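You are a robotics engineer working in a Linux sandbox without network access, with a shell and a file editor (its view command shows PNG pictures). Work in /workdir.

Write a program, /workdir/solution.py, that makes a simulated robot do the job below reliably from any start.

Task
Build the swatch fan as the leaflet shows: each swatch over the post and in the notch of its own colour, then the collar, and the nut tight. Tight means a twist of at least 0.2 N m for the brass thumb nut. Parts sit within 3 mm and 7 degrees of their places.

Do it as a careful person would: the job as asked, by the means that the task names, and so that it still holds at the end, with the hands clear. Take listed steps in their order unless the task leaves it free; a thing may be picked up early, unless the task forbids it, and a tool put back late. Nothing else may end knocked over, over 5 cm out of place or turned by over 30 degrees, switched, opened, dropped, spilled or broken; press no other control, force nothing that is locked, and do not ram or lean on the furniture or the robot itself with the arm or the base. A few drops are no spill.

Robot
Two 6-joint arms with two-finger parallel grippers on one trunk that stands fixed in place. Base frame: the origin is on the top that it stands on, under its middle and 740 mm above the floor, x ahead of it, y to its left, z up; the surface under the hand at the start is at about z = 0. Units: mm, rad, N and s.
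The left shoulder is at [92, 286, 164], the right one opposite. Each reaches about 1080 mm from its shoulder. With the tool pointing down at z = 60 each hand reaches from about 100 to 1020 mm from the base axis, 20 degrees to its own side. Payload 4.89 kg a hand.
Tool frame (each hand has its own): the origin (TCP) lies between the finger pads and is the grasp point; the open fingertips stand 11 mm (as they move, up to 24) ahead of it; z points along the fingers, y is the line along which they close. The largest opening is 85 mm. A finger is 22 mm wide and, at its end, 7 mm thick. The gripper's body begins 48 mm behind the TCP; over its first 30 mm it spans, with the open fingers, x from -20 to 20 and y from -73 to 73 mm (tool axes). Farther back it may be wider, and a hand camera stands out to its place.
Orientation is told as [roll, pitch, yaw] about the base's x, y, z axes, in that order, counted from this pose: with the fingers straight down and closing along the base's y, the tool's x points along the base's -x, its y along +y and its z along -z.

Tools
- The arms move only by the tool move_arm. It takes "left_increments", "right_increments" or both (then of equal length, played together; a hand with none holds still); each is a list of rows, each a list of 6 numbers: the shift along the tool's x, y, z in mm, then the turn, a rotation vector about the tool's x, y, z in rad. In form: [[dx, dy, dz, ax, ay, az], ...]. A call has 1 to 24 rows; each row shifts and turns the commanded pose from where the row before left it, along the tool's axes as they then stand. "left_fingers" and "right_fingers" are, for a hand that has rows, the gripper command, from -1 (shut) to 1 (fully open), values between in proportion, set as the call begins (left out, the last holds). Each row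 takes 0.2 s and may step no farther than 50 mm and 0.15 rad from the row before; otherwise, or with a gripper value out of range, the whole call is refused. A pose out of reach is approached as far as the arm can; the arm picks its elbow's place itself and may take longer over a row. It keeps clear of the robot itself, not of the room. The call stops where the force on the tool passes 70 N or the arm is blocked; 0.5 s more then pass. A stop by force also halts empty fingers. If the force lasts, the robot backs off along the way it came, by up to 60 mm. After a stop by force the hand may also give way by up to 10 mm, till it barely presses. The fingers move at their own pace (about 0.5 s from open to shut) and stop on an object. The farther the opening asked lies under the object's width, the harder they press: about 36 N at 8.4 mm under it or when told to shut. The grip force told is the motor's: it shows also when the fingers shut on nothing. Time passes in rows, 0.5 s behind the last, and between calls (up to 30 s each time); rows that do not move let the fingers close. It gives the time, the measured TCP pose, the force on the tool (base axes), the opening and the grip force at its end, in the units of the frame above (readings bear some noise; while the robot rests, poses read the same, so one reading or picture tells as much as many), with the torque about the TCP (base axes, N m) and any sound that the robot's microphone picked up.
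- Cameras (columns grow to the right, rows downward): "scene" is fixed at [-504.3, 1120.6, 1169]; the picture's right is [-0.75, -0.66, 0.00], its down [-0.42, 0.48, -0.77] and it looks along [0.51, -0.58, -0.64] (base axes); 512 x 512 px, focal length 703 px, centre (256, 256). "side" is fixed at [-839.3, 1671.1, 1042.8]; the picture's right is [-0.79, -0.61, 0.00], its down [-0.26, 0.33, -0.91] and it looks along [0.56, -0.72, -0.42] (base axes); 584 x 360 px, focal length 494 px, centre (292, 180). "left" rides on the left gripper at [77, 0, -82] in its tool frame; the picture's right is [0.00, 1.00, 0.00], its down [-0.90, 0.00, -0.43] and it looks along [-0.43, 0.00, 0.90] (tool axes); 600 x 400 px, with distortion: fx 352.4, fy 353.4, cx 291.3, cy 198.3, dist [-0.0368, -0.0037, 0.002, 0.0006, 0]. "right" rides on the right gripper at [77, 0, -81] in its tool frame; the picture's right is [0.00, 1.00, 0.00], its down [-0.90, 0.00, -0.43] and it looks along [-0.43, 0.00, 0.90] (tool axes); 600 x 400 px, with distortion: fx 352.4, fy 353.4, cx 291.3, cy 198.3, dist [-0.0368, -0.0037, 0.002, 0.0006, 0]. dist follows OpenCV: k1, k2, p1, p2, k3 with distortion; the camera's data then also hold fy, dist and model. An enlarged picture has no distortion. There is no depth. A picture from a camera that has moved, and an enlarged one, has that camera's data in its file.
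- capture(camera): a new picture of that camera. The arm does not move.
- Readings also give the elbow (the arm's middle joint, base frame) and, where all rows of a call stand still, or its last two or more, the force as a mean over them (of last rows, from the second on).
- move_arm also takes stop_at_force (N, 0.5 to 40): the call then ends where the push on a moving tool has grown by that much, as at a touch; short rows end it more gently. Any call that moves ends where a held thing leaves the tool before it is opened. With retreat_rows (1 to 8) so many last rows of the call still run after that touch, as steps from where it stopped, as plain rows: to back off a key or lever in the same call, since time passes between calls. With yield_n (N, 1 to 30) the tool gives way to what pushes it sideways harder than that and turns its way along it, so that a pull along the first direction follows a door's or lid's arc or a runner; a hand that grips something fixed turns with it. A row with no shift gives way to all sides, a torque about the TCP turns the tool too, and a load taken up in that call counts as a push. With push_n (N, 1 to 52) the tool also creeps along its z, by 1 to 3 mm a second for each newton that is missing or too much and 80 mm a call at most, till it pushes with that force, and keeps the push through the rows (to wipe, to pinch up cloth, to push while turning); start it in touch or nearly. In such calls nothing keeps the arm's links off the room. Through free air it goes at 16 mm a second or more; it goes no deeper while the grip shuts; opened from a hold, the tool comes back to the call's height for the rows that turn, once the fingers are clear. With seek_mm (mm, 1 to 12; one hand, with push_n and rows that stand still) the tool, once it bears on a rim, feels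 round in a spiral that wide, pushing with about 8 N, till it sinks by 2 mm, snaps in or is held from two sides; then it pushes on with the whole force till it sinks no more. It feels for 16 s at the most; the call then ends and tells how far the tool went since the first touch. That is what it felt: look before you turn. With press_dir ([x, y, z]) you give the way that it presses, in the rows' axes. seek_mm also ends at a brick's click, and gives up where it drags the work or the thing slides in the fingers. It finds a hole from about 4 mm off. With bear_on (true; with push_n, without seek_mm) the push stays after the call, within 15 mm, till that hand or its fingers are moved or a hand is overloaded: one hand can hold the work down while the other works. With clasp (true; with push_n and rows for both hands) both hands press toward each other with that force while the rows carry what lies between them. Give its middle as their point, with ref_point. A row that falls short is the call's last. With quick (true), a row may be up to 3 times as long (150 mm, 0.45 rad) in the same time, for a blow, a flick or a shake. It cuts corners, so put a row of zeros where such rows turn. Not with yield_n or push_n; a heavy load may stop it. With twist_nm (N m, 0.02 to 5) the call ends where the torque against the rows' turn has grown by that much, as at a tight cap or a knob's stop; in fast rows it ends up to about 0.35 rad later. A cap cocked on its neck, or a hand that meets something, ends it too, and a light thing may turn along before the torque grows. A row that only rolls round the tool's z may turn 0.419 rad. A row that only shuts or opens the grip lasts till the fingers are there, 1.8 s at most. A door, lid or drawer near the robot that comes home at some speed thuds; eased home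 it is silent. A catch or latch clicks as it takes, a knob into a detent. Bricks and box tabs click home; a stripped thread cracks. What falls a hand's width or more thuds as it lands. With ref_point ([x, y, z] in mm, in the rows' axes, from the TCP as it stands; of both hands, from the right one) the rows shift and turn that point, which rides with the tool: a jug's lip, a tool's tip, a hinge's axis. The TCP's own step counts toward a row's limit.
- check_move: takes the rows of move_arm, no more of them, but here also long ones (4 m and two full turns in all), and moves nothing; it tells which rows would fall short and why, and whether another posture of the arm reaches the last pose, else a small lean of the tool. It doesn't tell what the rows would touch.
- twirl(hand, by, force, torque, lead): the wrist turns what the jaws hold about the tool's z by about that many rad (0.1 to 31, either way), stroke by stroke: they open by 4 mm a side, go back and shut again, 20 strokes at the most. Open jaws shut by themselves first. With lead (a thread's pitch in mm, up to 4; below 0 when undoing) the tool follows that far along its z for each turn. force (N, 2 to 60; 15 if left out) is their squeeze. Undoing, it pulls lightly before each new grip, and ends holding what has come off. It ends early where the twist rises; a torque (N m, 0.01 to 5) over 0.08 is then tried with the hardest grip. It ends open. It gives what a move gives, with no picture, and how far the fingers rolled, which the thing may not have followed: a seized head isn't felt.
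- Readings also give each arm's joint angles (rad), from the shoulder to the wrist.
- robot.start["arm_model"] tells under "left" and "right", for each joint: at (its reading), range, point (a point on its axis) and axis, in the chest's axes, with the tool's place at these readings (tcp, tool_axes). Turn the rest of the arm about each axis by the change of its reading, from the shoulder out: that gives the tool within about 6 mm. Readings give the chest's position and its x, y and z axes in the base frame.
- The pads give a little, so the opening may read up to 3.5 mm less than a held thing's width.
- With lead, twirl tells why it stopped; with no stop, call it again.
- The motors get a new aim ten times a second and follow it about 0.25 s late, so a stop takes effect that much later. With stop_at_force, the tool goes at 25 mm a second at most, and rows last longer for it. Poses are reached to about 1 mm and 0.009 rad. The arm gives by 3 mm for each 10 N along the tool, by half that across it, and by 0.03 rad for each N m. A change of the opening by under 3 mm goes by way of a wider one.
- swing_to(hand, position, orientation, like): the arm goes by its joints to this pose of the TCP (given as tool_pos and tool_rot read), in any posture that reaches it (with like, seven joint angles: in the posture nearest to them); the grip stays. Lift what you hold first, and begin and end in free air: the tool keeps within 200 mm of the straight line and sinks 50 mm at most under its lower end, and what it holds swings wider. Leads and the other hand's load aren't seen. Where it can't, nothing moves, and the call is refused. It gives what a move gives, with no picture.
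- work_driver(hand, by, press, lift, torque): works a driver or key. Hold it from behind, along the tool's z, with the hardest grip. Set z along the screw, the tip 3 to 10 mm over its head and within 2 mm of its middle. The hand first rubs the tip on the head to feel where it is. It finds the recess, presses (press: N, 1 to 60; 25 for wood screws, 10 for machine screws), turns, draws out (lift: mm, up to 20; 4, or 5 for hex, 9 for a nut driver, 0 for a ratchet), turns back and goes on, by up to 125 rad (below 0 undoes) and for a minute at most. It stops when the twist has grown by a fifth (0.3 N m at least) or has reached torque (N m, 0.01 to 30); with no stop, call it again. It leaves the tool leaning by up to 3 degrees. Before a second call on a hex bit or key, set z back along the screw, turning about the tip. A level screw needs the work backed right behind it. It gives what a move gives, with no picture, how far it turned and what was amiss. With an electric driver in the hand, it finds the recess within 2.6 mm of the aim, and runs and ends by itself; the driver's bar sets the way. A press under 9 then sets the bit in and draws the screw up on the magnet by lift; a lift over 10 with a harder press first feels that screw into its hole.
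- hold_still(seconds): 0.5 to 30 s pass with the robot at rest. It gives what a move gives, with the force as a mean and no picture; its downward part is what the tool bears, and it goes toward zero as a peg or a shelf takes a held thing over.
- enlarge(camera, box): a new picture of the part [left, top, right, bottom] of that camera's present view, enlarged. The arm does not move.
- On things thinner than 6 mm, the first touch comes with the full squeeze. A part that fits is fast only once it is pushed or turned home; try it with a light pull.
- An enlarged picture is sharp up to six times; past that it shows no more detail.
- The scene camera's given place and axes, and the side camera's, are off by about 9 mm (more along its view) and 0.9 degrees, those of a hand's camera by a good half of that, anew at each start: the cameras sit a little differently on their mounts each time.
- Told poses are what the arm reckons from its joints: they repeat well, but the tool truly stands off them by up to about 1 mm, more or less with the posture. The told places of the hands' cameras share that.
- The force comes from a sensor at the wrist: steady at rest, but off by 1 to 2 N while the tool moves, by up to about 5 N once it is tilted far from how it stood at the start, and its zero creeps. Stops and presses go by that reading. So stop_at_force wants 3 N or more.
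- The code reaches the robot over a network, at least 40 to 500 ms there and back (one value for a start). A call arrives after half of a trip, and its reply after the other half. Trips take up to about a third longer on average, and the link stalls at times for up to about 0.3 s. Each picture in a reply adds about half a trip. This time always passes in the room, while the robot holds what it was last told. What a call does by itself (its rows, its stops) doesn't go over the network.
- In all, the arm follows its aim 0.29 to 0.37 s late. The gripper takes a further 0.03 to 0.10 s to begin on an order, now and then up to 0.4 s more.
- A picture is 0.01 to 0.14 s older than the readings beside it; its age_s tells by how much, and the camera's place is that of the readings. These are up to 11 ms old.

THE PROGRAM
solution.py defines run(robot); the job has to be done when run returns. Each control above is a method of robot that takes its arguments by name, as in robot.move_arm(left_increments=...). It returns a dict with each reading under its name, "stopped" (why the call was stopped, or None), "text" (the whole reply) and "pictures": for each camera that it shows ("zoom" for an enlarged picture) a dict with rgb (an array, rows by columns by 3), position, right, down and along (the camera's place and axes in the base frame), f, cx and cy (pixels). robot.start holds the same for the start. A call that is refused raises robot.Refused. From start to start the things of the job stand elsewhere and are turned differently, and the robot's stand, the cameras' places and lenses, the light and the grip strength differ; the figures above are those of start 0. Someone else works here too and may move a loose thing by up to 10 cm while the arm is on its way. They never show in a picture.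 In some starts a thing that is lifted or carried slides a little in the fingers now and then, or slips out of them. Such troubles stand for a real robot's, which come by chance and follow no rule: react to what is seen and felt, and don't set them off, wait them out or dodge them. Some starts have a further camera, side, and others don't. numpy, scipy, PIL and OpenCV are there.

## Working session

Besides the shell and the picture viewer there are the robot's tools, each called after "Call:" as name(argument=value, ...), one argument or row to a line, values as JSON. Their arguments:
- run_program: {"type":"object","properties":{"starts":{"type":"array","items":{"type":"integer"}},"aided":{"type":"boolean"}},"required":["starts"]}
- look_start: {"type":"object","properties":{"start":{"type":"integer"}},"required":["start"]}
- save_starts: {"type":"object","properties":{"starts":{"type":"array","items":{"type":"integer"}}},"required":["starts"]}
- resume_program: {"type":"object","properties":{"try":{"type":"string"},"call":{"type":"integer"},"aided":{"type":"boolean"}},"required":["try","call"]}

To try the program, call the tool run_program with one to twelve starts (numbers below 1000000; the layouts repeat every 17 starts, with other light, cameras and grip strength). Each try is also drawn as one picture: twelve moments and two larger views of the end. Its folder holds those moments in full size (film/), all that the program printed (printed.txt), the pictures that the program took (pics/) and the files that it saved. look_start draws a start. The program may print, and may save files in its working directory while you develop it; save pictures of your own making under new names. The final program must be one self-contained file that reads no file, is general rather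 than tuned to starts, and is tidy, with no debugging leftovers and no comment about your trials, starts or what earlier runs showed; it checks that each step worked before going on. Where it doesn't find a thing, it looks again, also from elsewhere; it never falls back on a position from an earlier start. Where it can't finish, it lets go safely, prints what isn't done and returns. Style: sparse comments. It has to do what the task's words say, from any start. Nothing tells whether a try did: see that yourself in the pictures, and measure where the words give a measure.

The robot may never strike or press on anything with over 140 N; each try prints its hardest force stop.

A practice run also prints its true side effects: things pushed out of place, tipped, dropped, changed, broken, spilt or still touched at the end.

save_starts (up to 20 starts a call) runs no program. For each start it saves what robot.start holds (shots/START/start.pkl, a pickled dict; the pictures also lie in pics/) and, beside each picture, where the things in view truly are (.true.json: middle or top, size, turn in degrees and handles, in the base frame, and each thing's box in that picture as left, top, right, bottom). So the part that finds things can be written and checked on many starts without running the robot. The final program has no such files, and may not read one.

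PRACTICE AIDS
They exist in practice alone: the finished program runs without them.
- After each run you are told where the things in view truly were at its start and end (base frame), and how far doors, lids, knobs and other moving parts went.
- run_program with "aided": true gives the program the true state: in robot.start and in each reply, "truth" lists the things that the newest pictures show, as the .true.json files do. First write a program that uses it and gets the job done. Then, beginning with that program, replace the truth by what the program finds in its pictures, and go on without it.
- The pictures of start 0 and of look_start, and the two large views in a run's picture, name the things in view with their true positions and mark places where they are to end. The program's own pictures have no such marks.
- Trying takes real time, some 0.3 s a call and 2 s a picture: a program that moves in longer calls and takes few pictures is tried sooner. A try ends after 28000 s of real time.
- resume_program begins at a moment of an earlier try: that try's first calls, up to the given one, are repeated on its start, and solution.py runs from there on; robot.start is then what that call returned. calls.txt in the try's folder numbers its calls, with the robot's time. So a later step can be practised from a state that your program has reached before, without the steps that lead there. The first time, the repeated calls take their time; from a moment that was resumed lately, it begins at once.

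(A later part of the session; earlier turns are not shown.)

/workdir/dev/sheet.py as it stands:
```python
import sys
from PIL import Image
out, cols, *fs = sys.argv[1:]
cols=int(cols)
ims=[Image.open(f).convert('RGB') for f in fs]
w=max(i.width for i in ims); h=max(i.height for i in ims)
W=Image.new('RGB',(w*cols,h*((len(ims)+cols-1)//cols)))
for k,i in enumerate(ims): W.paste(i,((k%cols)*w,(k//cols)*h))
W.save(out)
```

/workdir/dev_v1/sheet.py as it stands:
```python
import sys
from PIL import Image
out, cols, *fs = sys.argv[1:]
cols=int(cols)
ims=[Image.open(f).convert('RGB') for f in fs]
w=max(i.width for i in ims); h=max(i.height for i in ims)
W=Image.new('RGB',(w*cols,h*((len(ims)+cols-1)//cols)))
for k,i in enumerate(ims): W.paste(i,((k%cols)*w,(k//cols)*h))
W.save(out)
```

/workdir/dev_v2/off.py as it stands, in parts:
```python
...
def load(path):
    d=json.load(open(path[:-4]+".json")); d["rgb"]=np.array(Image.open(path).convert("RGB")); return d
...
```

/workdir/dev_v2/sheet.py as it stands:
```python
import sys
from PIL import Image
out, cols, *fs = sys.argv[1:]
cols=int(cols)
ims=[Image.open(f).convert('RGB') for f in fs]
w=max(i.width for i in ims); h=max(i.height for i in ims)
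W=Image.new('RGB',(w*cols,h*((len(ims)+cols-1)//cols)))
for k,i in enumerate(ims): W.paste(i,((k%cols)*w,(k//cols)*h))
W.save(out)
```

```bash
cd /workdir && cut -c1-200 runs/045_start56/log.txt | sed -n '/===== green/,$p' | head -150
```

```text
[170 423s] ===== green swatch
[173 434s] #29 match green swatch x1 q=0.80 [339.56 278.83  15.59] [ 0.11  0.06 -0.13] err [ 1.56 -1.31  0.53]  cpu 0.4
[176 441s] #30 match green swatch x2 q=0.84 [339.09 278.9   14.94] [ 1.44  0.3  -0.17] err [ 1.11 -1.35 -0.38]  cpu 0.4
[178 441s] plan green swatch left [30.   0.  22.9] [0. 0. 0.] twist 0.04 cpu 0.2
[181 449s] #31 approach green swatch q=0.95 moved [-0.13  0.43  1.35] [-0.19 -0.09 -0.04]
[185 458s]    holding 11.9 grip N 32.8
[189 464s] #32 sight green swatch q=0.85 moved [-0.04 -0.04  3.52] [0.01 4.61 0.08]
[189 464s] #33 sight stand q=0.57 moved [-0.55  0.13  2.1 ] [-0.    0.03  0.05]
[189 464s]    sight stand fit q=0.61 [324.34  10.12   7.76] [-0.36  0.11 84.11]
[189 464s]    sight stand fit q=0.58 [324.46  10.64   7.2 ] [-0.11 -0.22 84.08]
[194 488s]    down [-0.43 -0.42  1.92] stop
[196 495s]    down [-0.68 -0.17  1.74] stop
[198 502s]    down [-0.05 -0.4   1.73] stop
[200 508s]    down [ 0.21 -0.26  1.83] stop
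[202 514s]    down [ 0.68 -0.38  1.83] stop
[204 521s]    down [ 0.89 -0.31  1.99] stop
Trying again: the green swatch does not go down the post.
[209 532s] #34 match stand x1 q=0.47 [324.84  10.69   7.36] [-0.21 -0.06 84.05] err [ 0.52 -1.95  1.31]  cpu 3.4
[212 543s] #35 match stand x2 q=0.47 [324.93  11.01   6.85] [-0.92  0.14 84.11] err [ 0.39 -1.27  0.43]  cpu 3.1
[216 552s] #36 sight green swatch q=0.89 moved [-0.02 -0.02 -0.01] [0.04 0.13 0.  ]
[216 552s] #37 sight stand q=0.59 moved [-0.54  0.05  0.64] [ 0.03 -0.03  0.03]
[216 552s]    sight stand fit q=0.64 [324.42  10.77   7.74] [-0.27  0.19 83.98]
[216 552s]    sight stand fit q=0.50 [324.77  10.36   7.49] [-0.87  0.14 84.15]
[221 576s]    down [0.44 0.07 1.66] stop
[223 582s]    down [ 0.61 -0.22  1.54] stop
[229 592s] #38 match green swatch x1 q=0.70 [325.44  11.09  43.24] [-1.14  1.62 74.04] err [ 1.22 -2.2   2.27]  cpu 1.7
[232 600s] #39 match green swatch x2 q=0.74 [325.13  11.58  39.52] [-0.85  0.48 74.01] err [ 0.92 -1.74 -0.36]  cpu 3.2
[232 600s]    inspect stand fit q=0.54 [324.77  11.15   6.98] [-0.83  0.11 83.9 ]
[232 600s] sits green swatch True [ 0.23 -0.56 -0.46] [0.23 0.35 0.12]
[232 600s] ===== blue swatch
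[238 616s] #40 match blue swatch x1 q=0.74 [ 337.7  -281.11   14.34] [ 0.05  0.32 -0.02] err [-0.28 -1.13 -1.  ]  cpu 2.0
[241 625s] #41 match blue swatch x2 q=0.82 [ 337.73 -280.99   14.21] [-0.06  0.45 -0.06] err [-0.24 -1.05 -1.27]  cpu 0.2
[243 625s] plan blue swatch right [30.   0.  22.9] [0. 0. 0.] twist -0.02 cpu 0.1
[247 635s] #42 approach blue swatch q=0.88 moved [0.53 0.02 1.75] [-0.03 -0.08  0.02]
[251 644s]    holding 11.9 grip N 32.4
[255 650s] #43 sight blue swatch q=0.84 moved [-0.08 -0.06  0.49] [-0.12  0.32 -0.24]
[255 650s] #44 sight stand q=0.50 moved [ 0.39 -0.   -0.49] [ 0.02 -0.    0.38]
[255 650s]    sight stand fit q=0.51 [324.57  11.67   6.51] [-0.55  0.22 84.16]
[255 650s]    sight stand fit q=0.65 [325.16  12.08   6.49] [-0.82  0.12 84.28]
[259 670s]    down [-0.75  0.17  0.51] stop
[266 686s] #45 match blue swatch x1 q=0.71 [324.82  11.92  45.41] [-0.58  0.93 54.51] err [ 1.25 -1.37  0.29]  cpu 1.8
[269 694s] #46 match blue swatch x2 q=0.67 [325.02  11.21  43.94] [-1.36  0.19 54.66] err [ 1.28 -1.97 -0.87]  cpu 4.4
[269 694s]    inspect stand fit q=0.43 [324.76  11.63   5.79] [-0.82  0.09 83.88]
[269 694s] sits blue swatch True [-0.33 -0.94  0.15] [-0.37  0.52  0.79]
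[269 694s] ===== purple swatch
[272 704s] #47 match purple swatch x1 q=0.74 [339.56 158.53  15.48] [ 0.06  0.3  -0.13] err [ 1.57 -1.61  0.16]  cpu 2.6
[275 714s] #48 match purple swatch x2 q=0.85 [339.15 158.84  14.78] [ 0.66  0.14 -0.18] err [ 1.16 -1.39 -0.37]  cpu 0.5
[277 714s] plan purple swatch left [30.   0.  22.9] [0. 0. 0.] twist 0.37 cpu 0.2
[280 720s] #49 approach purple swatch q=0.97 moved [-0.33  0.2   1.55] [-0.04 -0.18  0.19]
[284 730s]    holding 11.9 grip N 32.9
[288 734s] #50 sight purple swatch q=0.90 moved [-0.42  0.75  1.37] [-0.99  1.3   0.03]
[288 734s] #51 sight stand q=0.41 moved [-0.48  0.33  0.63] [-0.   -0.   -0.07]
[288 734s]    sight stand fit q=0.45 [324.53  11.26   7.44] [-0.2   0.1  84.03]
[288 734s]    sight stand fit q=0.24 [324.    10.97   6.41] [-0.82  0.08 83.81]
Trying again: the post is no longer where it was.
[292 741s] #52 match stand x1 q=0.38 [324.44  10.79   7.82] [-0.28  0.04 84.01] err [ 0.17 -1.79  1.7 ]  cpu 3.3
[295 751s] #53 match stand x2 q=0.36 [324.85  11.84   5.14] [ 0.48 -0.03 83.99] err [ 0.83 -1.06 -0.66]  cpu 4.5
[300 764s] #54 sight purple swatch q=0.89 moved [-0.12 -0.01  1.64] [1.08 4.78 0.11]
[300 764s] #55 sight stand q=0.43 moved [0.07 0.8  0.39] [-0.01  0.01 -0.25]
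[300 764s]    sight stand fit q=0.44 [324.54  11.63   6.69] [-0.64 -0.64 83.87]
[300 764s]    sight stand fit q=0.25 [324.    12.09   5.53] [ 0.46 -0.03 83.74]
Trying again: the post is no longer where it was.
[304 770s] #56 match stand x1 q=0.35 [324.54  11.68   4.84] [ 0.66 -0.06 84.03] err [ 0.55 -1.3  -0.88]  cpu 2.0
[307 779s] #57 match stand x2 q=0.36 [324.89  11.76   6.12] [ 0.07 -0.13 84.08] err [ 0.63 -1.01  0.2 ]  cpu 4.1
[312 791s] #58 sight purple swatch q=0.88 moved [-0.05 -0.02  1.03] [0.26 3.64 0.  ]
[312 791s] #59 sight stand q=0.45 moved [-0.5   0.68  0.69] [ 0.    0.02 -0.07]
[312 791s]    sight stand fit q=0.46 [324.12  11.14   7.24] [-0.11  0.11 84.01]
[312 791s]    sight stand fit q=0.26 [324.25  11.43   6.81] [ 0.05 -0.11 84.  ]
Trying again: the post is no longer where it was.
[316 798s] #60 match stand x1 q=0.41 [324.23  11.23   7.44] [-0.07  0.   84.03] err [ 0.   -1.44  1.42]  cpu 2.4
[319 807s] #61 match stand x2 q=0.39 [324.83  11.66   6.95] [-0.5   0.04 84.02] err [ 0.47 -0.83  0.74]  cpu 5.4
[319 807s] set down purple swatch [29.91 -0.   19.25] [  -0.43 -170.62    0.05]
[322 822s]    down [126.17 165.87 -31.06] stop
[324 826s]    laid at [336.56 219.8   17.64] [ 0.12  0.1  -0.78] cpu 0.1
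[328 831s] #62 match purple swatch x1 q=0.90 [336.73 218.98  16.04] [ 0.14  0.16 -1.06] err [ 0.72 -1.15  0.87]  cpu 0.4
[331 838s] #63 match purple swatch x2 q=0.89 [336.82 218.72  14.72] [-0.04  0.36 -1.03] err [ 0.82 -1.38 -0.66]  cpu 0.4
[333 838s] plan purple swatch left [30.   0.  22.9] [0. 0. 0.] twist 0.19 cpu 0.2
[337 849s] #64 approach purple swatch q=0.96 moved [-0.16  0.42  1.44] [ 0.08 -0.18  0.16]
[341 858s]    holding 11.9 grip N 32.6
[345 863s] #65 sight purple swatch q=0.90 moved [-0.64  0.54  2.28] [0.17 3.36 0.1 ]
[345 863s] #66 sight stand q=0.45 moved [-0.39  0.2   0.71] [ 0.02 -0.02  0.07]
[345 863s]    sight stand fit q=0.46 [324.49  11.42   7.6 ] [-0.2   0.04 84.05]
[345 863s]    sight stand fit q=0.28 [324.76  11.22   7.66] [-0.47  0.03 84.09]
Trying again: the post is no longer where it was.
[349 870s] #67 match stand x1 q=0.39 [324.35  11.18   8.01] [-0.36  0.04 84.01] err [ 0.04 -1.36  1.85]  cpu 2.7
[352 879s] #68 match stand x2 q=0.37 [325.2   11.94   6.32] [-0.16 -0.19 84.16] err [ 0.78 -0.76  0.34]  cpu 6.9
[356 893s] #69 sight purple swatch q=0.89 moved [-0.13 -0.    0.08] [0.06 0.27 0.03]
[356 893s] #70 sight stand q=0.44 moved [-0.47  0.73  0.83] [ 0.01  0.01 -0.05]
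[356 893s]    sight stand fit q=0.43 [324.2   11.64   6.7 ] [-0.7  -0.98 83.79]
[356 893s]    sight stand fit q=0.26 [324.48  11.61   7.14] [-0.16 -0.18 84.12]
Trying again: the post is no longer where it was.
[360 900s] #71 match stand x1 q=0.38 [324.3   11.21   7.58] [-0.21 -0.05 84.02] err [ 0.   -1.42  1.52]  cpu 2.3
[363 909s] #72 match stand x2 q=0.37 [324.9   11.92   6.15] [ 0.01 -0.11 84.07] err [ 0.62 -0.82  0.2 ]  cpu 6.5
[367 922s] #73 sight purple swatch q=0.89 moved [-0.12  0.01  0.95] [0.07 3.16 0.02]
[367 922s] #74 sight stand q=0.44 moved [-0.34  0.39  0.95] [ 0.    0.02 -0.01]
[367 922s]    sight stand fit q=0.44 [324.42  11.47   7.45] [-0.12  0.08 84.05]
[367 922s]    sight stand fit q=0.25 [324.5   11.72   7.09] [-0.01 -0.1  84.06]
Trying again: the post is no longer where it was.
[371 929s] #75 match stand x1 q=0.38 [324.5   11.19   6.56] [-0.03 -0.1  84.  ] err [ 0.26 -1.54  0.59]  cpu 2.8
[374 938s] #76 match stand x2 q=0.37 [325.01  11.68   5.8 ] [ 0.14 -0.19 84.08] err [ 0.75 -1.14 -0.06]  cpu 7.0
[374 938s] set down purple swatch [30.29  0.05 20.75] [  -0.38 -173.66    0.33]
[377 955s]    down [-117.53 -199.63  -31.32] stop
[379 959s]    laid at [ 339.51 -219.56   16.64] [-0.02  0.03  1.04] cpu 0.1
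[386 974s] #77 match purple swatch x1 q=0.78 [ 338.7  -219.99   16.91] [-0.01  0.07  0.79] err [-0.3  -1.15  1.84]  cpu 0.4
[389 981s] #78 match purple swatch x2 q=0.84 [ 338.87 -219.95   14.  ] [-0.14  0.43  0.76] err [-0.11 -1.14 -1.46]  cpu 0.3
[391 981s] plan purple swatch right [30.   0.  22.9] [0. 0. 0.] twist -0.19 cpu 0.2
[395 992s] #79 approach purple swatch q=0.90 moved [0.36 0.19 2.1 ] [ 0.   -0.07  0.03]
[399 1001s]    holding 11.9 grip N 32.7
[403 1005s] #80 sight purple swatch q=0.77 moved [-0.35 -0.17  1.08] [ 0.44  0.53 -0.03]
[403 1005s] #81 sight stand q=0.40 moved [ 0.72  1.52 -0.11] [-0.    0.   -0.46]
[403 1005s]    sight stand fit q=0.43 [324.24  12.44   4.69] [ 0.15 -1.9  83.93]
[403 1005s]    sight stand fit q=0.22 [323.47  12.18   5.69] [ 0.14 -0.19 83.62]
Trying again: the post is no longer where it was.
[407 1012s] #82 match stand x1 q=0.28 [324.84  12.86   2.85] [-0.04 -0.31 84.45] err [ 0.23  0.1  -3.03]  cpu 3.3
[409 1012s] #83 match stand x1 q=0.13 [371.22  20.14 -12.38] [  0.04  -0.03 115.01] err [ 27.79   4.2  -18.35]  cpu 2.8
[412 1026s] #84 match stand x1 q=0.37 [324.12  13.02   6.13] [ 0.15  0.07 83.91] err [0.08 0.28 0.15]  cpu 4.2
[415 1037s] #85 match stand x2 q=0.34 [324.19  12.5    5.56] [ 0.1   0.05 83.97] err [ 0.08 -0.23 -0.42]  cpu 5.9
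[430 1070s] find 4 views [('stand', 'err [ 1.22 -3.28 -1.79]')] cpu 1.5
[435 1084s] #86 match stand x1 q=0.32 [324.22  11.64   6.3 ] [-0.03 -0.02 83.96] err [ 0.04 -1.05  0.3 ]  cpu 2.8
[437 1084s] #87 match stand x1 q=0.33 [324.18  11.51   6.6 ] [-0.1   0.   83.95] err [-0.01 -1.15  0.56]  cpu 3.0
[440 1098s] #88 match stand x2 q=0.37 [324.13  12.36   5.09] [-0.01 -0.15 83.95] err [-0.08 -0.39 -0.85]  cpu 7.4
[445 1114s] #89 sight purple swatch q=0.75 moved [-0.22 -0.05  1.14] [-0.09  3.71 -0.03]
[445 1114s] #90 sight stand q=0.40 moved [-0.02  0.59  0.8 ] [ 0.   -0.01 -0.31]
[445 1114s]    sight stand fit q=0.42 [324.09  12.38   5.23] [-0.08 -1.72 83.85]
[445 1114s]    sight stand fit q=0.29 [323.28  11.92   5.88] [-0.01 -0.16 83.64]
Trying again: the post is no longer where it was.
[449 1121s] #91 match stand x1 q=0.30 [324.42  12.24   4.63] [-0.01 -0.2  84.14] err [ 0.06 -0.51 -1.29]  cpu 2.9
[451 1121s] #92 match stand x1 q=0.13 [365.73  32.91  -1.43] [  0.02   0.05 118.54] err [20.31 16.   -7.44]  cpu 2.5
[454 1134s] #93 match stand x1 q=0.38 [324.38  12.34   5.79] [ 0.02  0.06 84.  ] err [ 0.23 -0.35 -0.22]  cpu 4.1
[457 1145s] #94 match stand x2 q=0.34 [324.33  12.2    5.69] [-0.11  0.02 84.05] err [ 0.08 -0.44 -0.36]  cpu 7.6
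[471 1178s] find 4 views [('stand', 'err [ 0.92 -3.4   0.78]')] cpu 1.6
[476 1192s] #95 match stand x1 q=0.32 [324.02  11.85   6.61] [-0.06 -0.03 83.99] err [-0.19 -0.84  0.6 ]  cpu 3.1
[478 1192s] #96 match stand x1 q=0.33 [324.06  11.83   6.52] [-0.09  0.02 83.96] err [-0.12 -0.83  0.47]  cpu 2.2
[481 1205s] #97 match stand x2 q=0.38 [324.21  12.2    5.52] [-0.23 -0.1  84.07] err [-0.14 -0.44 -0.53]  cpu 4.8
[486 1218s] #98 sight purple swatch q=0.79 moved [-0.17  0.    0.67] [0.   2.55 0.02]
[486 1218s] #99 sight stand q=0.42 moved [-0.07  0.33  0.69] [-0.01 -0.01 -0.24]
[486 1218s]    sight stand fit q=0.42 [324.15  12.2    5.93] [-0.4  -0.86 83.91]
[486 1218s]    sight stand fit q=0.22 [323.58  11.91   6.21] [-0.23 -0.11 83.83]
Trying again: the post is no longer where it was.
[490 1226s] #100 match stand x1 q=0.30 [324.3   12.08   5.42] [-0.19 -0.13 84.11] err [-0.07 -0.58 -0.6 ]  cpu 2.2
[492 1226s] #101 match stand x1 q=0.13 [359.99  30.4    8.93] [  0.04  -0.01 115.68] err [16.18 14.28  2.95]  cpu 3.9
[495 1240s] #102 match stand x1 q=0.37 [324.08  12.89   6.25] [ 0.06  0.05 83.89] err [0.01 0.17 0.25]  cpu 4.1
[498 1251s] #103 match stand x2 q=0.33 [324.07  12.47   5.78] [ 0.03  0.04 83.94] err [-0.05 -0.23 -0.22]  cpu 5.0
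[512 1281s] find 4 views [('stand', 'err [ 0.88 -3.56 -0.88]')] cpu 0.9
[517 1294s] #104 match stand x1 q=0.33 [324.06  11.84   6.44] [ 0.07 -0.02 83.96] err [-0.09 -0.9   0.48]  cpu 2.1
[519 1294s] #105 match stand x1 q=0.33 [324.05  11.78   6.57] [-0.04  0.01 83.95] err [-0.12 -0.9   0.55]  cpu 2.9
[522 1307s] #106 match stand x2 q=0.37 [324.09  12.51   5.42] [-0.06 -0.16 83.96] err [-0.16 -0.23 -0.54]  cpu 4.8
[522 1307s] set down purple swatch [30.23 -0.05 19.62] [   0.51 -173.25    0.38]
[526 1324s]    down [161.82 213.74 -26.72] stop
[528 1328s]    laid at [338.88 280.16  21.99] [ 0.16 -0.24  0.18] cpu 0.1
```

View /workdir/runs/045_start56/film.png

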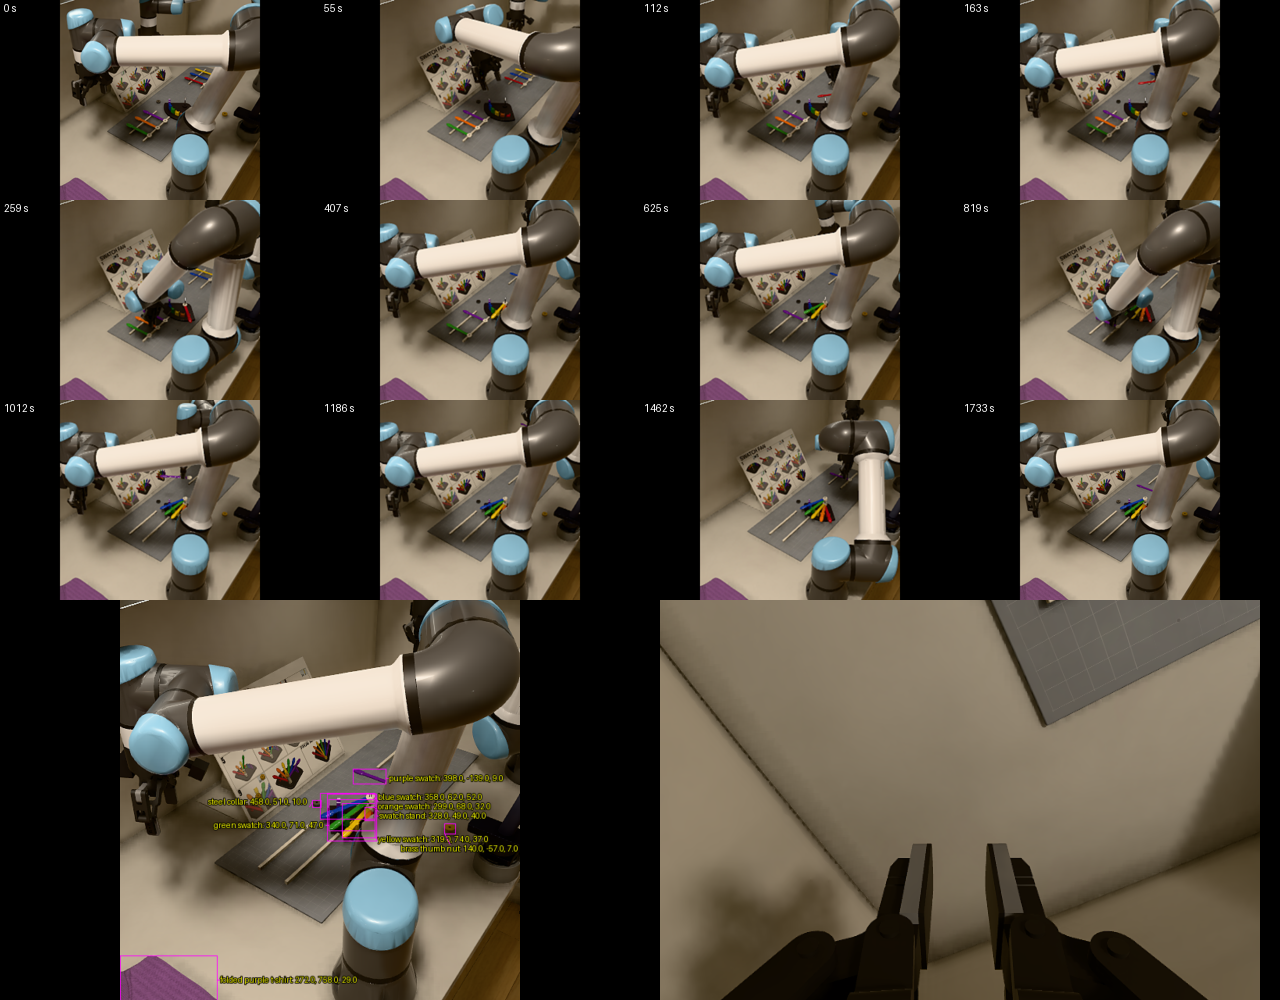

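```bash
cd /workdir/runs/045_start56 && python3 ../../dev/sheet.py /tmp/s.jpg 1 dbg_039_*.jpg dbg_046_*.jpg dbg_051_*.jpg dbg_053_*.jpg; python3 -c "
from PIL import Image; print(Image.open('/tmp/s.jpg').size)"; python3 - <<'EOF'
import pickle,glob
for f in sorted(glob.glob('m_*.pkl')):
    d=pickle.load(open(f,'rb')); t=d[4]
    print(f,d[0],[(n.split()[0],t[n]['centre'][2],t[n].get('tilt')) for n in t if n.endswith('swatch')])
EOF
```

```text
(1200, 1600)
m_002.pkl stand [('red', 18.0, 0), ('orange', 18.0, 0), ('yellow', 18.0, 0), ('green', 18.0, 0), ('blue', 18.0, 0), ('purple', 18.0, 0)]
m_004.pkl red swatch [('red', 18.0, 0), ('orange', 18.0, 0), ('yellow', 18.0, 0), ('green', 18.0, 0), ('blue', 18.0, 0), ('purple', 18.0, 0)]
m_007.pkl stand [('red', 9.0, 0), ('orange', 18.0, 0), ('yellow', 18.0, 0), ('green', 18.0, 0), ('blue', 18.0, 0), ('purple', 18.0, 0)]
m_009.pkl red swatch [('red', 9.0, 0), ('orange', 18.0, 0), ('yellow', 18.0, 0), ('green', 18.0, 0), ('blue', 18.0, 0), ('purple', 18.0, 0)]
m_014.pkl red swatch [('red', 27.0, 1), ('orange', 18.0, 0), ('yellow', 18.0, 0), ('green', 18.0, 0), ('blue', 18.0, 0), ('purple', 18.0, 0)]
m_016.pkl orange swatch [('red', 27.0, 1), ('orange', 18.0, 0), ('yellow', 18.0, 0), ('green', 18.0, 0), ('blue', 18.0, 0), ('purple', 18.0, 0)]
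m_021.pkl orange swatch [('red', 27.0, 1), ('orange', 32.0, 1), ('yellow', 18.0, 0), ('green', 18.0, 0), ('blue', 18.0, 0), ('purple', 18.0, 0)]
m_023.pkl yellow swatch [('red', 27.0, 1), ('orange', 32.0, 1), ('yellow', 18.0, 0), ('green', 18.0, 0), ('blue', 18.0, 0), ('purple', 18.0, 0)]
m_028.pkl yellow swatch [('red', 27.0, 1), ('orange', 32.0, 1), ('yellow', 37.0, 1), ('green', 18.0, 0), ('blue', 18.0, 0), ('purple', 18.0, 0)]
m_030.pkl green swatch [('red', 27.0, 1), ('orange', 32.0, 1), ('yellow', 37.0, 1), ('green', 18.0, 0), ('blue', 18.0, 0), ('purple', 18.0, 0)]
m_035.pkl stand [('red', 27.0, 1), ('orange', 32.0, 1), ('yellow', 37.0, 1), ('green', 200.0, 13), ('blue', 18.0, 0), ('purple', 18.0, 0)]
m_039.pkl green swatch [('red', 27.0, 1), ('orange', 32.0, 1), ('yellow', 37.0, 1), ('green', 42.0, 0), ('blue', 18.0, 0), ('purple', 18.0, 0)]
m_041.pkl blue swatch [('red', 27.0, 1), ('orange', 32.0, 1), ('yellow', 37.0, 1), ('green', 42.0, 0), ('blue', 18.0, 0), ('purple', 18.0, 0)]
m_046.pkl blue swatch [('red', 27.0, 1), ('orange', 32.0, 1), ('yellow', 37.0, 1), ('green', 42.0, 1), ('blue', 47.0, 1), ('purple', 18.0, 0)]
m_048.pkl purple swatch [('red', 27.0, 1), ('orange', 32.0, 1), ('yellow', 37.0, 1), ('green', 42.0, 1), ('blue', 47.0, 1), ('purple', 18.0, 0)]
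m_052.pkl stand [('red', 27.0, 1), ('orange', 32.0, 1), ('yellow', 37.0, 1), ('green', 47.0, 13), ('blue', 52.0, 13), ('purple', 199.0, 2)]
m_053.pkl stand [('red', 27.0, 1), ('orange', 32.0, 1), ('yellow', 37.0, 1), ('green', 47.0, 13), ('blue', 52.0, 13), ('purple', 201.0, 15)]
m_056.pkl stand [('red', 27.0, 1), ('orange', 32.0, 1), ('yellow', 37.0, 1), ('green', 47.0, 13), ('blue', 52.0, 13), ('purple', 196.0, 5)]
m_057.pkl stand [('red', 27.0, 1), ('orange', 32.0, 1), ('yellow', 37.0, 1), ('green', 47.0, 13), ('blue', 52.0, 13), ('purple', 193.0, 8)]
m_060.pkl stand [('red', 27.0, 1), ('orange', 32.0, 1), ('yellow', 37.0, 1), ('green', 47.0, 13), ('blue', 52.0, 13), ('purple', 194.0, 9)]
m_061.pkl stand [('red', 27.0, 1), ('orange', 32.0, 1), ('yellow', 37.0, 1), ('green', 47.0, 13), ('blue', 52.0, 13), ('purple', 192.0, 4)]
m_063.pkl purple swatch [('red', 27.0, 1), ('orange', 32.0, 1), ('yellow', 37.0, 1), ('green', 47.0, 13), ('blue', 52.0, 13), ('purple', 18.0, 0)]
m_067.pkl stand [('red', 27.0, 1), ('orange', 32.0, 1), ('yellow', 37.0, 1), ('green', 47.0, 13), ('blue', 52.0, 13), ('purple', 199.0, 2)]
m_068.pkl stand [('red', 27.0, 1), ('orange', 32.0, 1), ('yellow', 37.0, 1), ('green', 47.0, 13), ('blue', 52.0, 13), ('purple', 200.0, 14)]
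m_071.pkl stand [('red', 27.0, 1), ('orange', 32.0, 1), ('yellow', 37.0, 1), ('green', 47.0, 13), ('blue', 52.0, 13), ('purple', 199.0, 2)]
m_072.pkl stand [('red', 27.0, 1), ('orange', 32.0, 1), ('yellow', 37.0, 1), ('green', 47.0, 13), ('blue', 52.0, 13), ('purple', 199.0, 14)]
m_075.pkl stand [('red', 27.0, 1), ('orange', 32.0, 1), ('yellow', 37.0, 1), ('green', 47.0, 13), ('blue', 52.0, 13), ('purple', 196.0, 6)]
m_076.pkl stand [('red', 27.0, 1), ('orange', 32.0, 1), ('yellow', 37.0, 1), ('green', 47.0, 13), ('blue', 52.0, 13), ('purple', 196.0, 11)]
m_078.pkl purple swatch [('red', 27.0, 1), ('orange', 32.0, 1), ('yellow', 37.0, 1), ('green', 47.0, 13), ('blue', 52.0, 13), ('purple', 18.0, 0)]
m_082.pkl stand [('red', 27.0, 1), ('orange', 32.0, 1), ('yellow', 37.0, 1), ('green', 47.0, 13), ('blue', 52.0, 13), ('purple', 204.0, 0)]
m_083.pkl stand [('red', 27.0, 1), ('orange', 32.0, 1), ('yellow', 37.0, 1), ('green', 47.0, 13), ('blue', 52.0, 13), ('purple', 204.0, 0)]
m_084.pkl stand [('red', 27.0, 1), ('orange', 32.0, 1), ('yellow', 37.0, 1), ('green', 47.0, 13), ('blue', 52.0, 13), ('purple', 205.0, 17)]
m_085.pkl stand [('red', 27.0, 1), ('orange', 32.0, 1), ('yellow', 37.0, 1), ('green', 47.0, 13), ('blue', 52.0, 13), ('purple', 204.0, 0)]
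m_086.pkl stand [('red', 27.0, 1), ('orange', 32.0, 1), ('yellow', 37.0, 1), ('green', 47.0, 13), ('blue', 52.0, 13), ('purple', 199.0, 4)]
m_087.pkl stand [('red', 27.0, 1), ('orange', 32.0, 1), ('yellow', 37.0, 1), ('green', 47.0, 13), ('blue', 52.0, 13), ('purple', 199.0, 4)]
m_088.pkl stand [('red', 27.0, 1), ('orange', 32.0, 1), ('yellow', 37.0, 1), ('green', 47.0, 13), ('blue', 52.0, 13), ('purple', 202.0, 13)]
m_091.pkl stand [('red', 27.0, 1), ('orange', 32.0, 1), ('yellow', 37.0, 1), ('green', 47.0, 13), ('blue', 52.0, 13), ('purple', 200.0, 4)]
m_092.pkl stand [('red', 27.0, 1), ('orange', 32.0, 1), ('yellow', 37.0, 1), ('green', 47.0, 13), ('blue', 52.0, 13), ('purple', 200.0, 4)]
m_093.pkl stand [('red', 27.0, 1), ('orange', 32.0, 1), ('yellow', 37.0, 1), ('green', 47.0, 13), ('blue', 52.0, 13), ('purple', 201.0, 13)]
m_094.pkl stand [('red', 27.0, 1), ('orange', 32.0, 1), ('yellow', 37.0, 1), ('green', 47.0, 13), ('blue', 52.0, 13), ('purple', 201.0, 4)]
m_095.pkl stand [('red', 27.0, 1), ('orange', 32.0, 1), ('yellow', 37.0, 1), ('green', 47.0, 13), ('blue', 52.0, 13), ('purple', 200.0, 6)]
m_096.pkl stand [('red', 27.0, 1), ('orange', 32.0, 1), ('yellow', 37.0, 1), ('green', 47.0, 13), ('blue', 52.0, 13), ('purple', 200.0, 6)]
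m_097.pkl stand [('red', 27.0, 1), ('orange', 32.0, 1), ('yellow', 37.0, 1), ('green', 47.0, 13), ('blue', 52.0, 13), ('purple', 200.0, 11)]
m_100.pkl stand [('red', 27.0, 1), ('orange', 32.0, 1), ('yellow', 37.0, 1), ('green', 47.0, 13), ('blue', 52.0, 13), ('purple', 198.0, 6)]
m_101.pkl stand [('red', 27.0, 1), ('orange', 32.0, 1), ('yellow', 37.0, 1), ('green', 47.0, 13), ('blue', 52.0, 13), ('purple', 198.0, 6)]
m_102.pkl stand [('red', 27.0, 1), ('orange', 32.0, 1), ('yellow', 37.0, 1), ('green', 47.0, 13), ('blue', 52.0, 13), ('purple', 199.0, 11)]
m_103.pkl stand [('red', 27.0, 1), ('orange', 32.0, 1), ('yellow', 37.0, 1), ('green', 47.0, 13), ('blue', 52.0, 13), ('purple', 196.0, 11)]
m_104.pkl stand [('red', 27.0, 1), ('orange', 32.0, 1), ('yellow', 37.0, 1), ('green', 47.0, 13), ('blue', 52.0, 13), ('purple', 193.0, 12)]
m_105.pkl stand [('red', 27.0, 1), ('orange', 32.0, 1), ('yellow', 37.0, 1), ('green', 47.0, 13), ('blue', 52.0, 13), ('purple', 193.0, 12)]
m_106.pkl stand [('red', 27.0, 1), ('orange', 32.0, 1), ('yellow', 37.0, 1), ('green', 47.0, 13), ('blue', 52.0, 13), ('purple', 194.0, 4)]
m_108.pkl purple swatch [('red', 27.0, 1), ('orange', 32.0, 1), ('yellow', 37.0, 1), ('green', 47.0, 13), ('blue', 52.0, 13), ('purple', 18.0, 0)]
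m_112.pkl stand [('red', 27.0, 1), ('orange', 32.0, 1), ('yellow', 37.0, 1), ('green', 47.0, 13), ('blue', 52.0, 13), ('purple', 200.0, 1)]
m_113.pkl stand [('red', 27.0, 1), ('orange', 32.0, 1), ('yellow', 37.0, 1), ('green', 47.0, 13), ('blue', 52.0, 13), ('purple', 201.0, 17)]
m_116.pkl stand [('red', 27.0, 1), ('orange', 32.0, 1), ('yellow', 37.0, 1), ('green', 47.0, 13), ('blue', 52.0, 13), ('purple', 201.0, 0)]
m_117.pkl stand [('red', 27.0, 1), ('orange', 32.0, 1), ('yellow', 37.0, 1), ('green', 47.0, 13), ('blue', 52.0, 13), ('purple', 201.0, 17)]
m_120.pkl stand [('red', 27.0, 1), ('orange', 32.0, 1), ('yellow', 37.0, 1), ('green', 47.0, 13), ('blue', 52.0, 13), ('purple', 201.0, 0)]
m_121.pkl stand [('red', 27.0, 1), ('orange', 32.0, 1), ('yellow', 37.0, 1), ('green', 47.0, 13), ('blue', 52.0, 13), ('purple', 201.0, 17)]
m_123.pkl purple swatch [('red', 27.0, 1), ('orange', 32.0, 1), ('yellow', 37.0, 1), ('green', 47.0, 13), ('blue', 52.0, 13), ('purple', 18.0, 0)]
m_127.pkl stand [('red', 27.0, 1), ('orange', 32.0, 1), ('yellow', 37.0, 1), ('green', 47.0, 13), ('blue', 52.0, 13), ('purple', 201.0, 4)]
m_128.pkl stand [('red', 27.0, 1), ('orange', 32.0, 1), ('yellow', 37.0, 1), ('green', 47.0, 13), ('blue', 52.0, 13), ('purple', 201.0, 4)]
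m_129.pkl stand [('red', 27.0, 1), ('orange', 32.0, 1), ('yellow', 37.0, 1), ('green', 47.0, 13), ('blue', 52.0, 13), ('purple', 202.0, 13)]
m_130.pkl stand [('red', 27.0, 1), ('orange', 32.0, 1), ('yellow', 37.0, 1), ('green', 47.0, 13), ('blue', 52.0, 13), ('purple', 200.0, 4)]
m_131.pkl stand [('red', 27.0, 1), ('orange', 32.0, 1), ('yellow', 37.0, 1), ('green', 47.0, 13), ('blue', 52.0, 13), ('purple', 198.0, 4)]
m_132.pkl stand [('red', 27.0, 1), ('orange', 32.0, 1), ('yellow', 37.0, 1), ('green', 47.0, 13), ('blue', 52.0, 13), ('purple', 198.0, 4)]
m_133.pkl stand [('red', 27.0, 1), ('orange', 32.0, 1), ('yellow', 37.0, 1), ('green', 47.0, 13), ('blue', 52.0, 13), ('purple', 201.0, 13)]
m_136.pkl stand [('red', 27.0, 1), ('orange', 32.0, 1), ('yellow', 37.0, 1), ('green', 47.0, 13), ('blue', 52.0, 13), ('purple', 199.0, 4)]
m_137.pkl stand [('red', 27.0, 1), ('orange', 32.0, 1), ('yellow', 37.0, 1), ('green', 47.0, 13), ('blue', 52.0, 13), ('purple', 199.0, 4)]
m_138.pkl stand [('red', 27.0, 1), ('orange', 32.0, 1), ('yellow', 37.0, 1), ('green', 47.0, 13), ('blue', 52.0, 13), ('purple', 200.0, 13)]
m_139.pkl stand [('red', 27.0, 1), ('orange', 32.0, 1), ('yellow', 37.0, 1), ('green', 47.0, 13), ('blue', 52.0, 13), ('purple', 200.0, 4)]
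m_140.pkl stand [('red', 27.0, 1), ('orange', 32.0, 1), ('yellow', 37.0, 1), ('green', 47.0, 13), ('blue', 52.0, 13), ('purple', 199.0, 4)]
m_141.pkl stand [('red', 27.0, 1), ('orange', 32.0, 1), ('yellow', 37.0, 1), ('green', 47.0, 13), ('blue', 52.0, 13), ('purple', 199.0, 4)]
m_142.pkl stand [('red', 27.0, 1), ('orange', 32.0, 1), ('yellow', 37.0, 1), ('green', 47.0, 13), ('blue', 52.0, 13), ('purple', 201.0, 13)]
```

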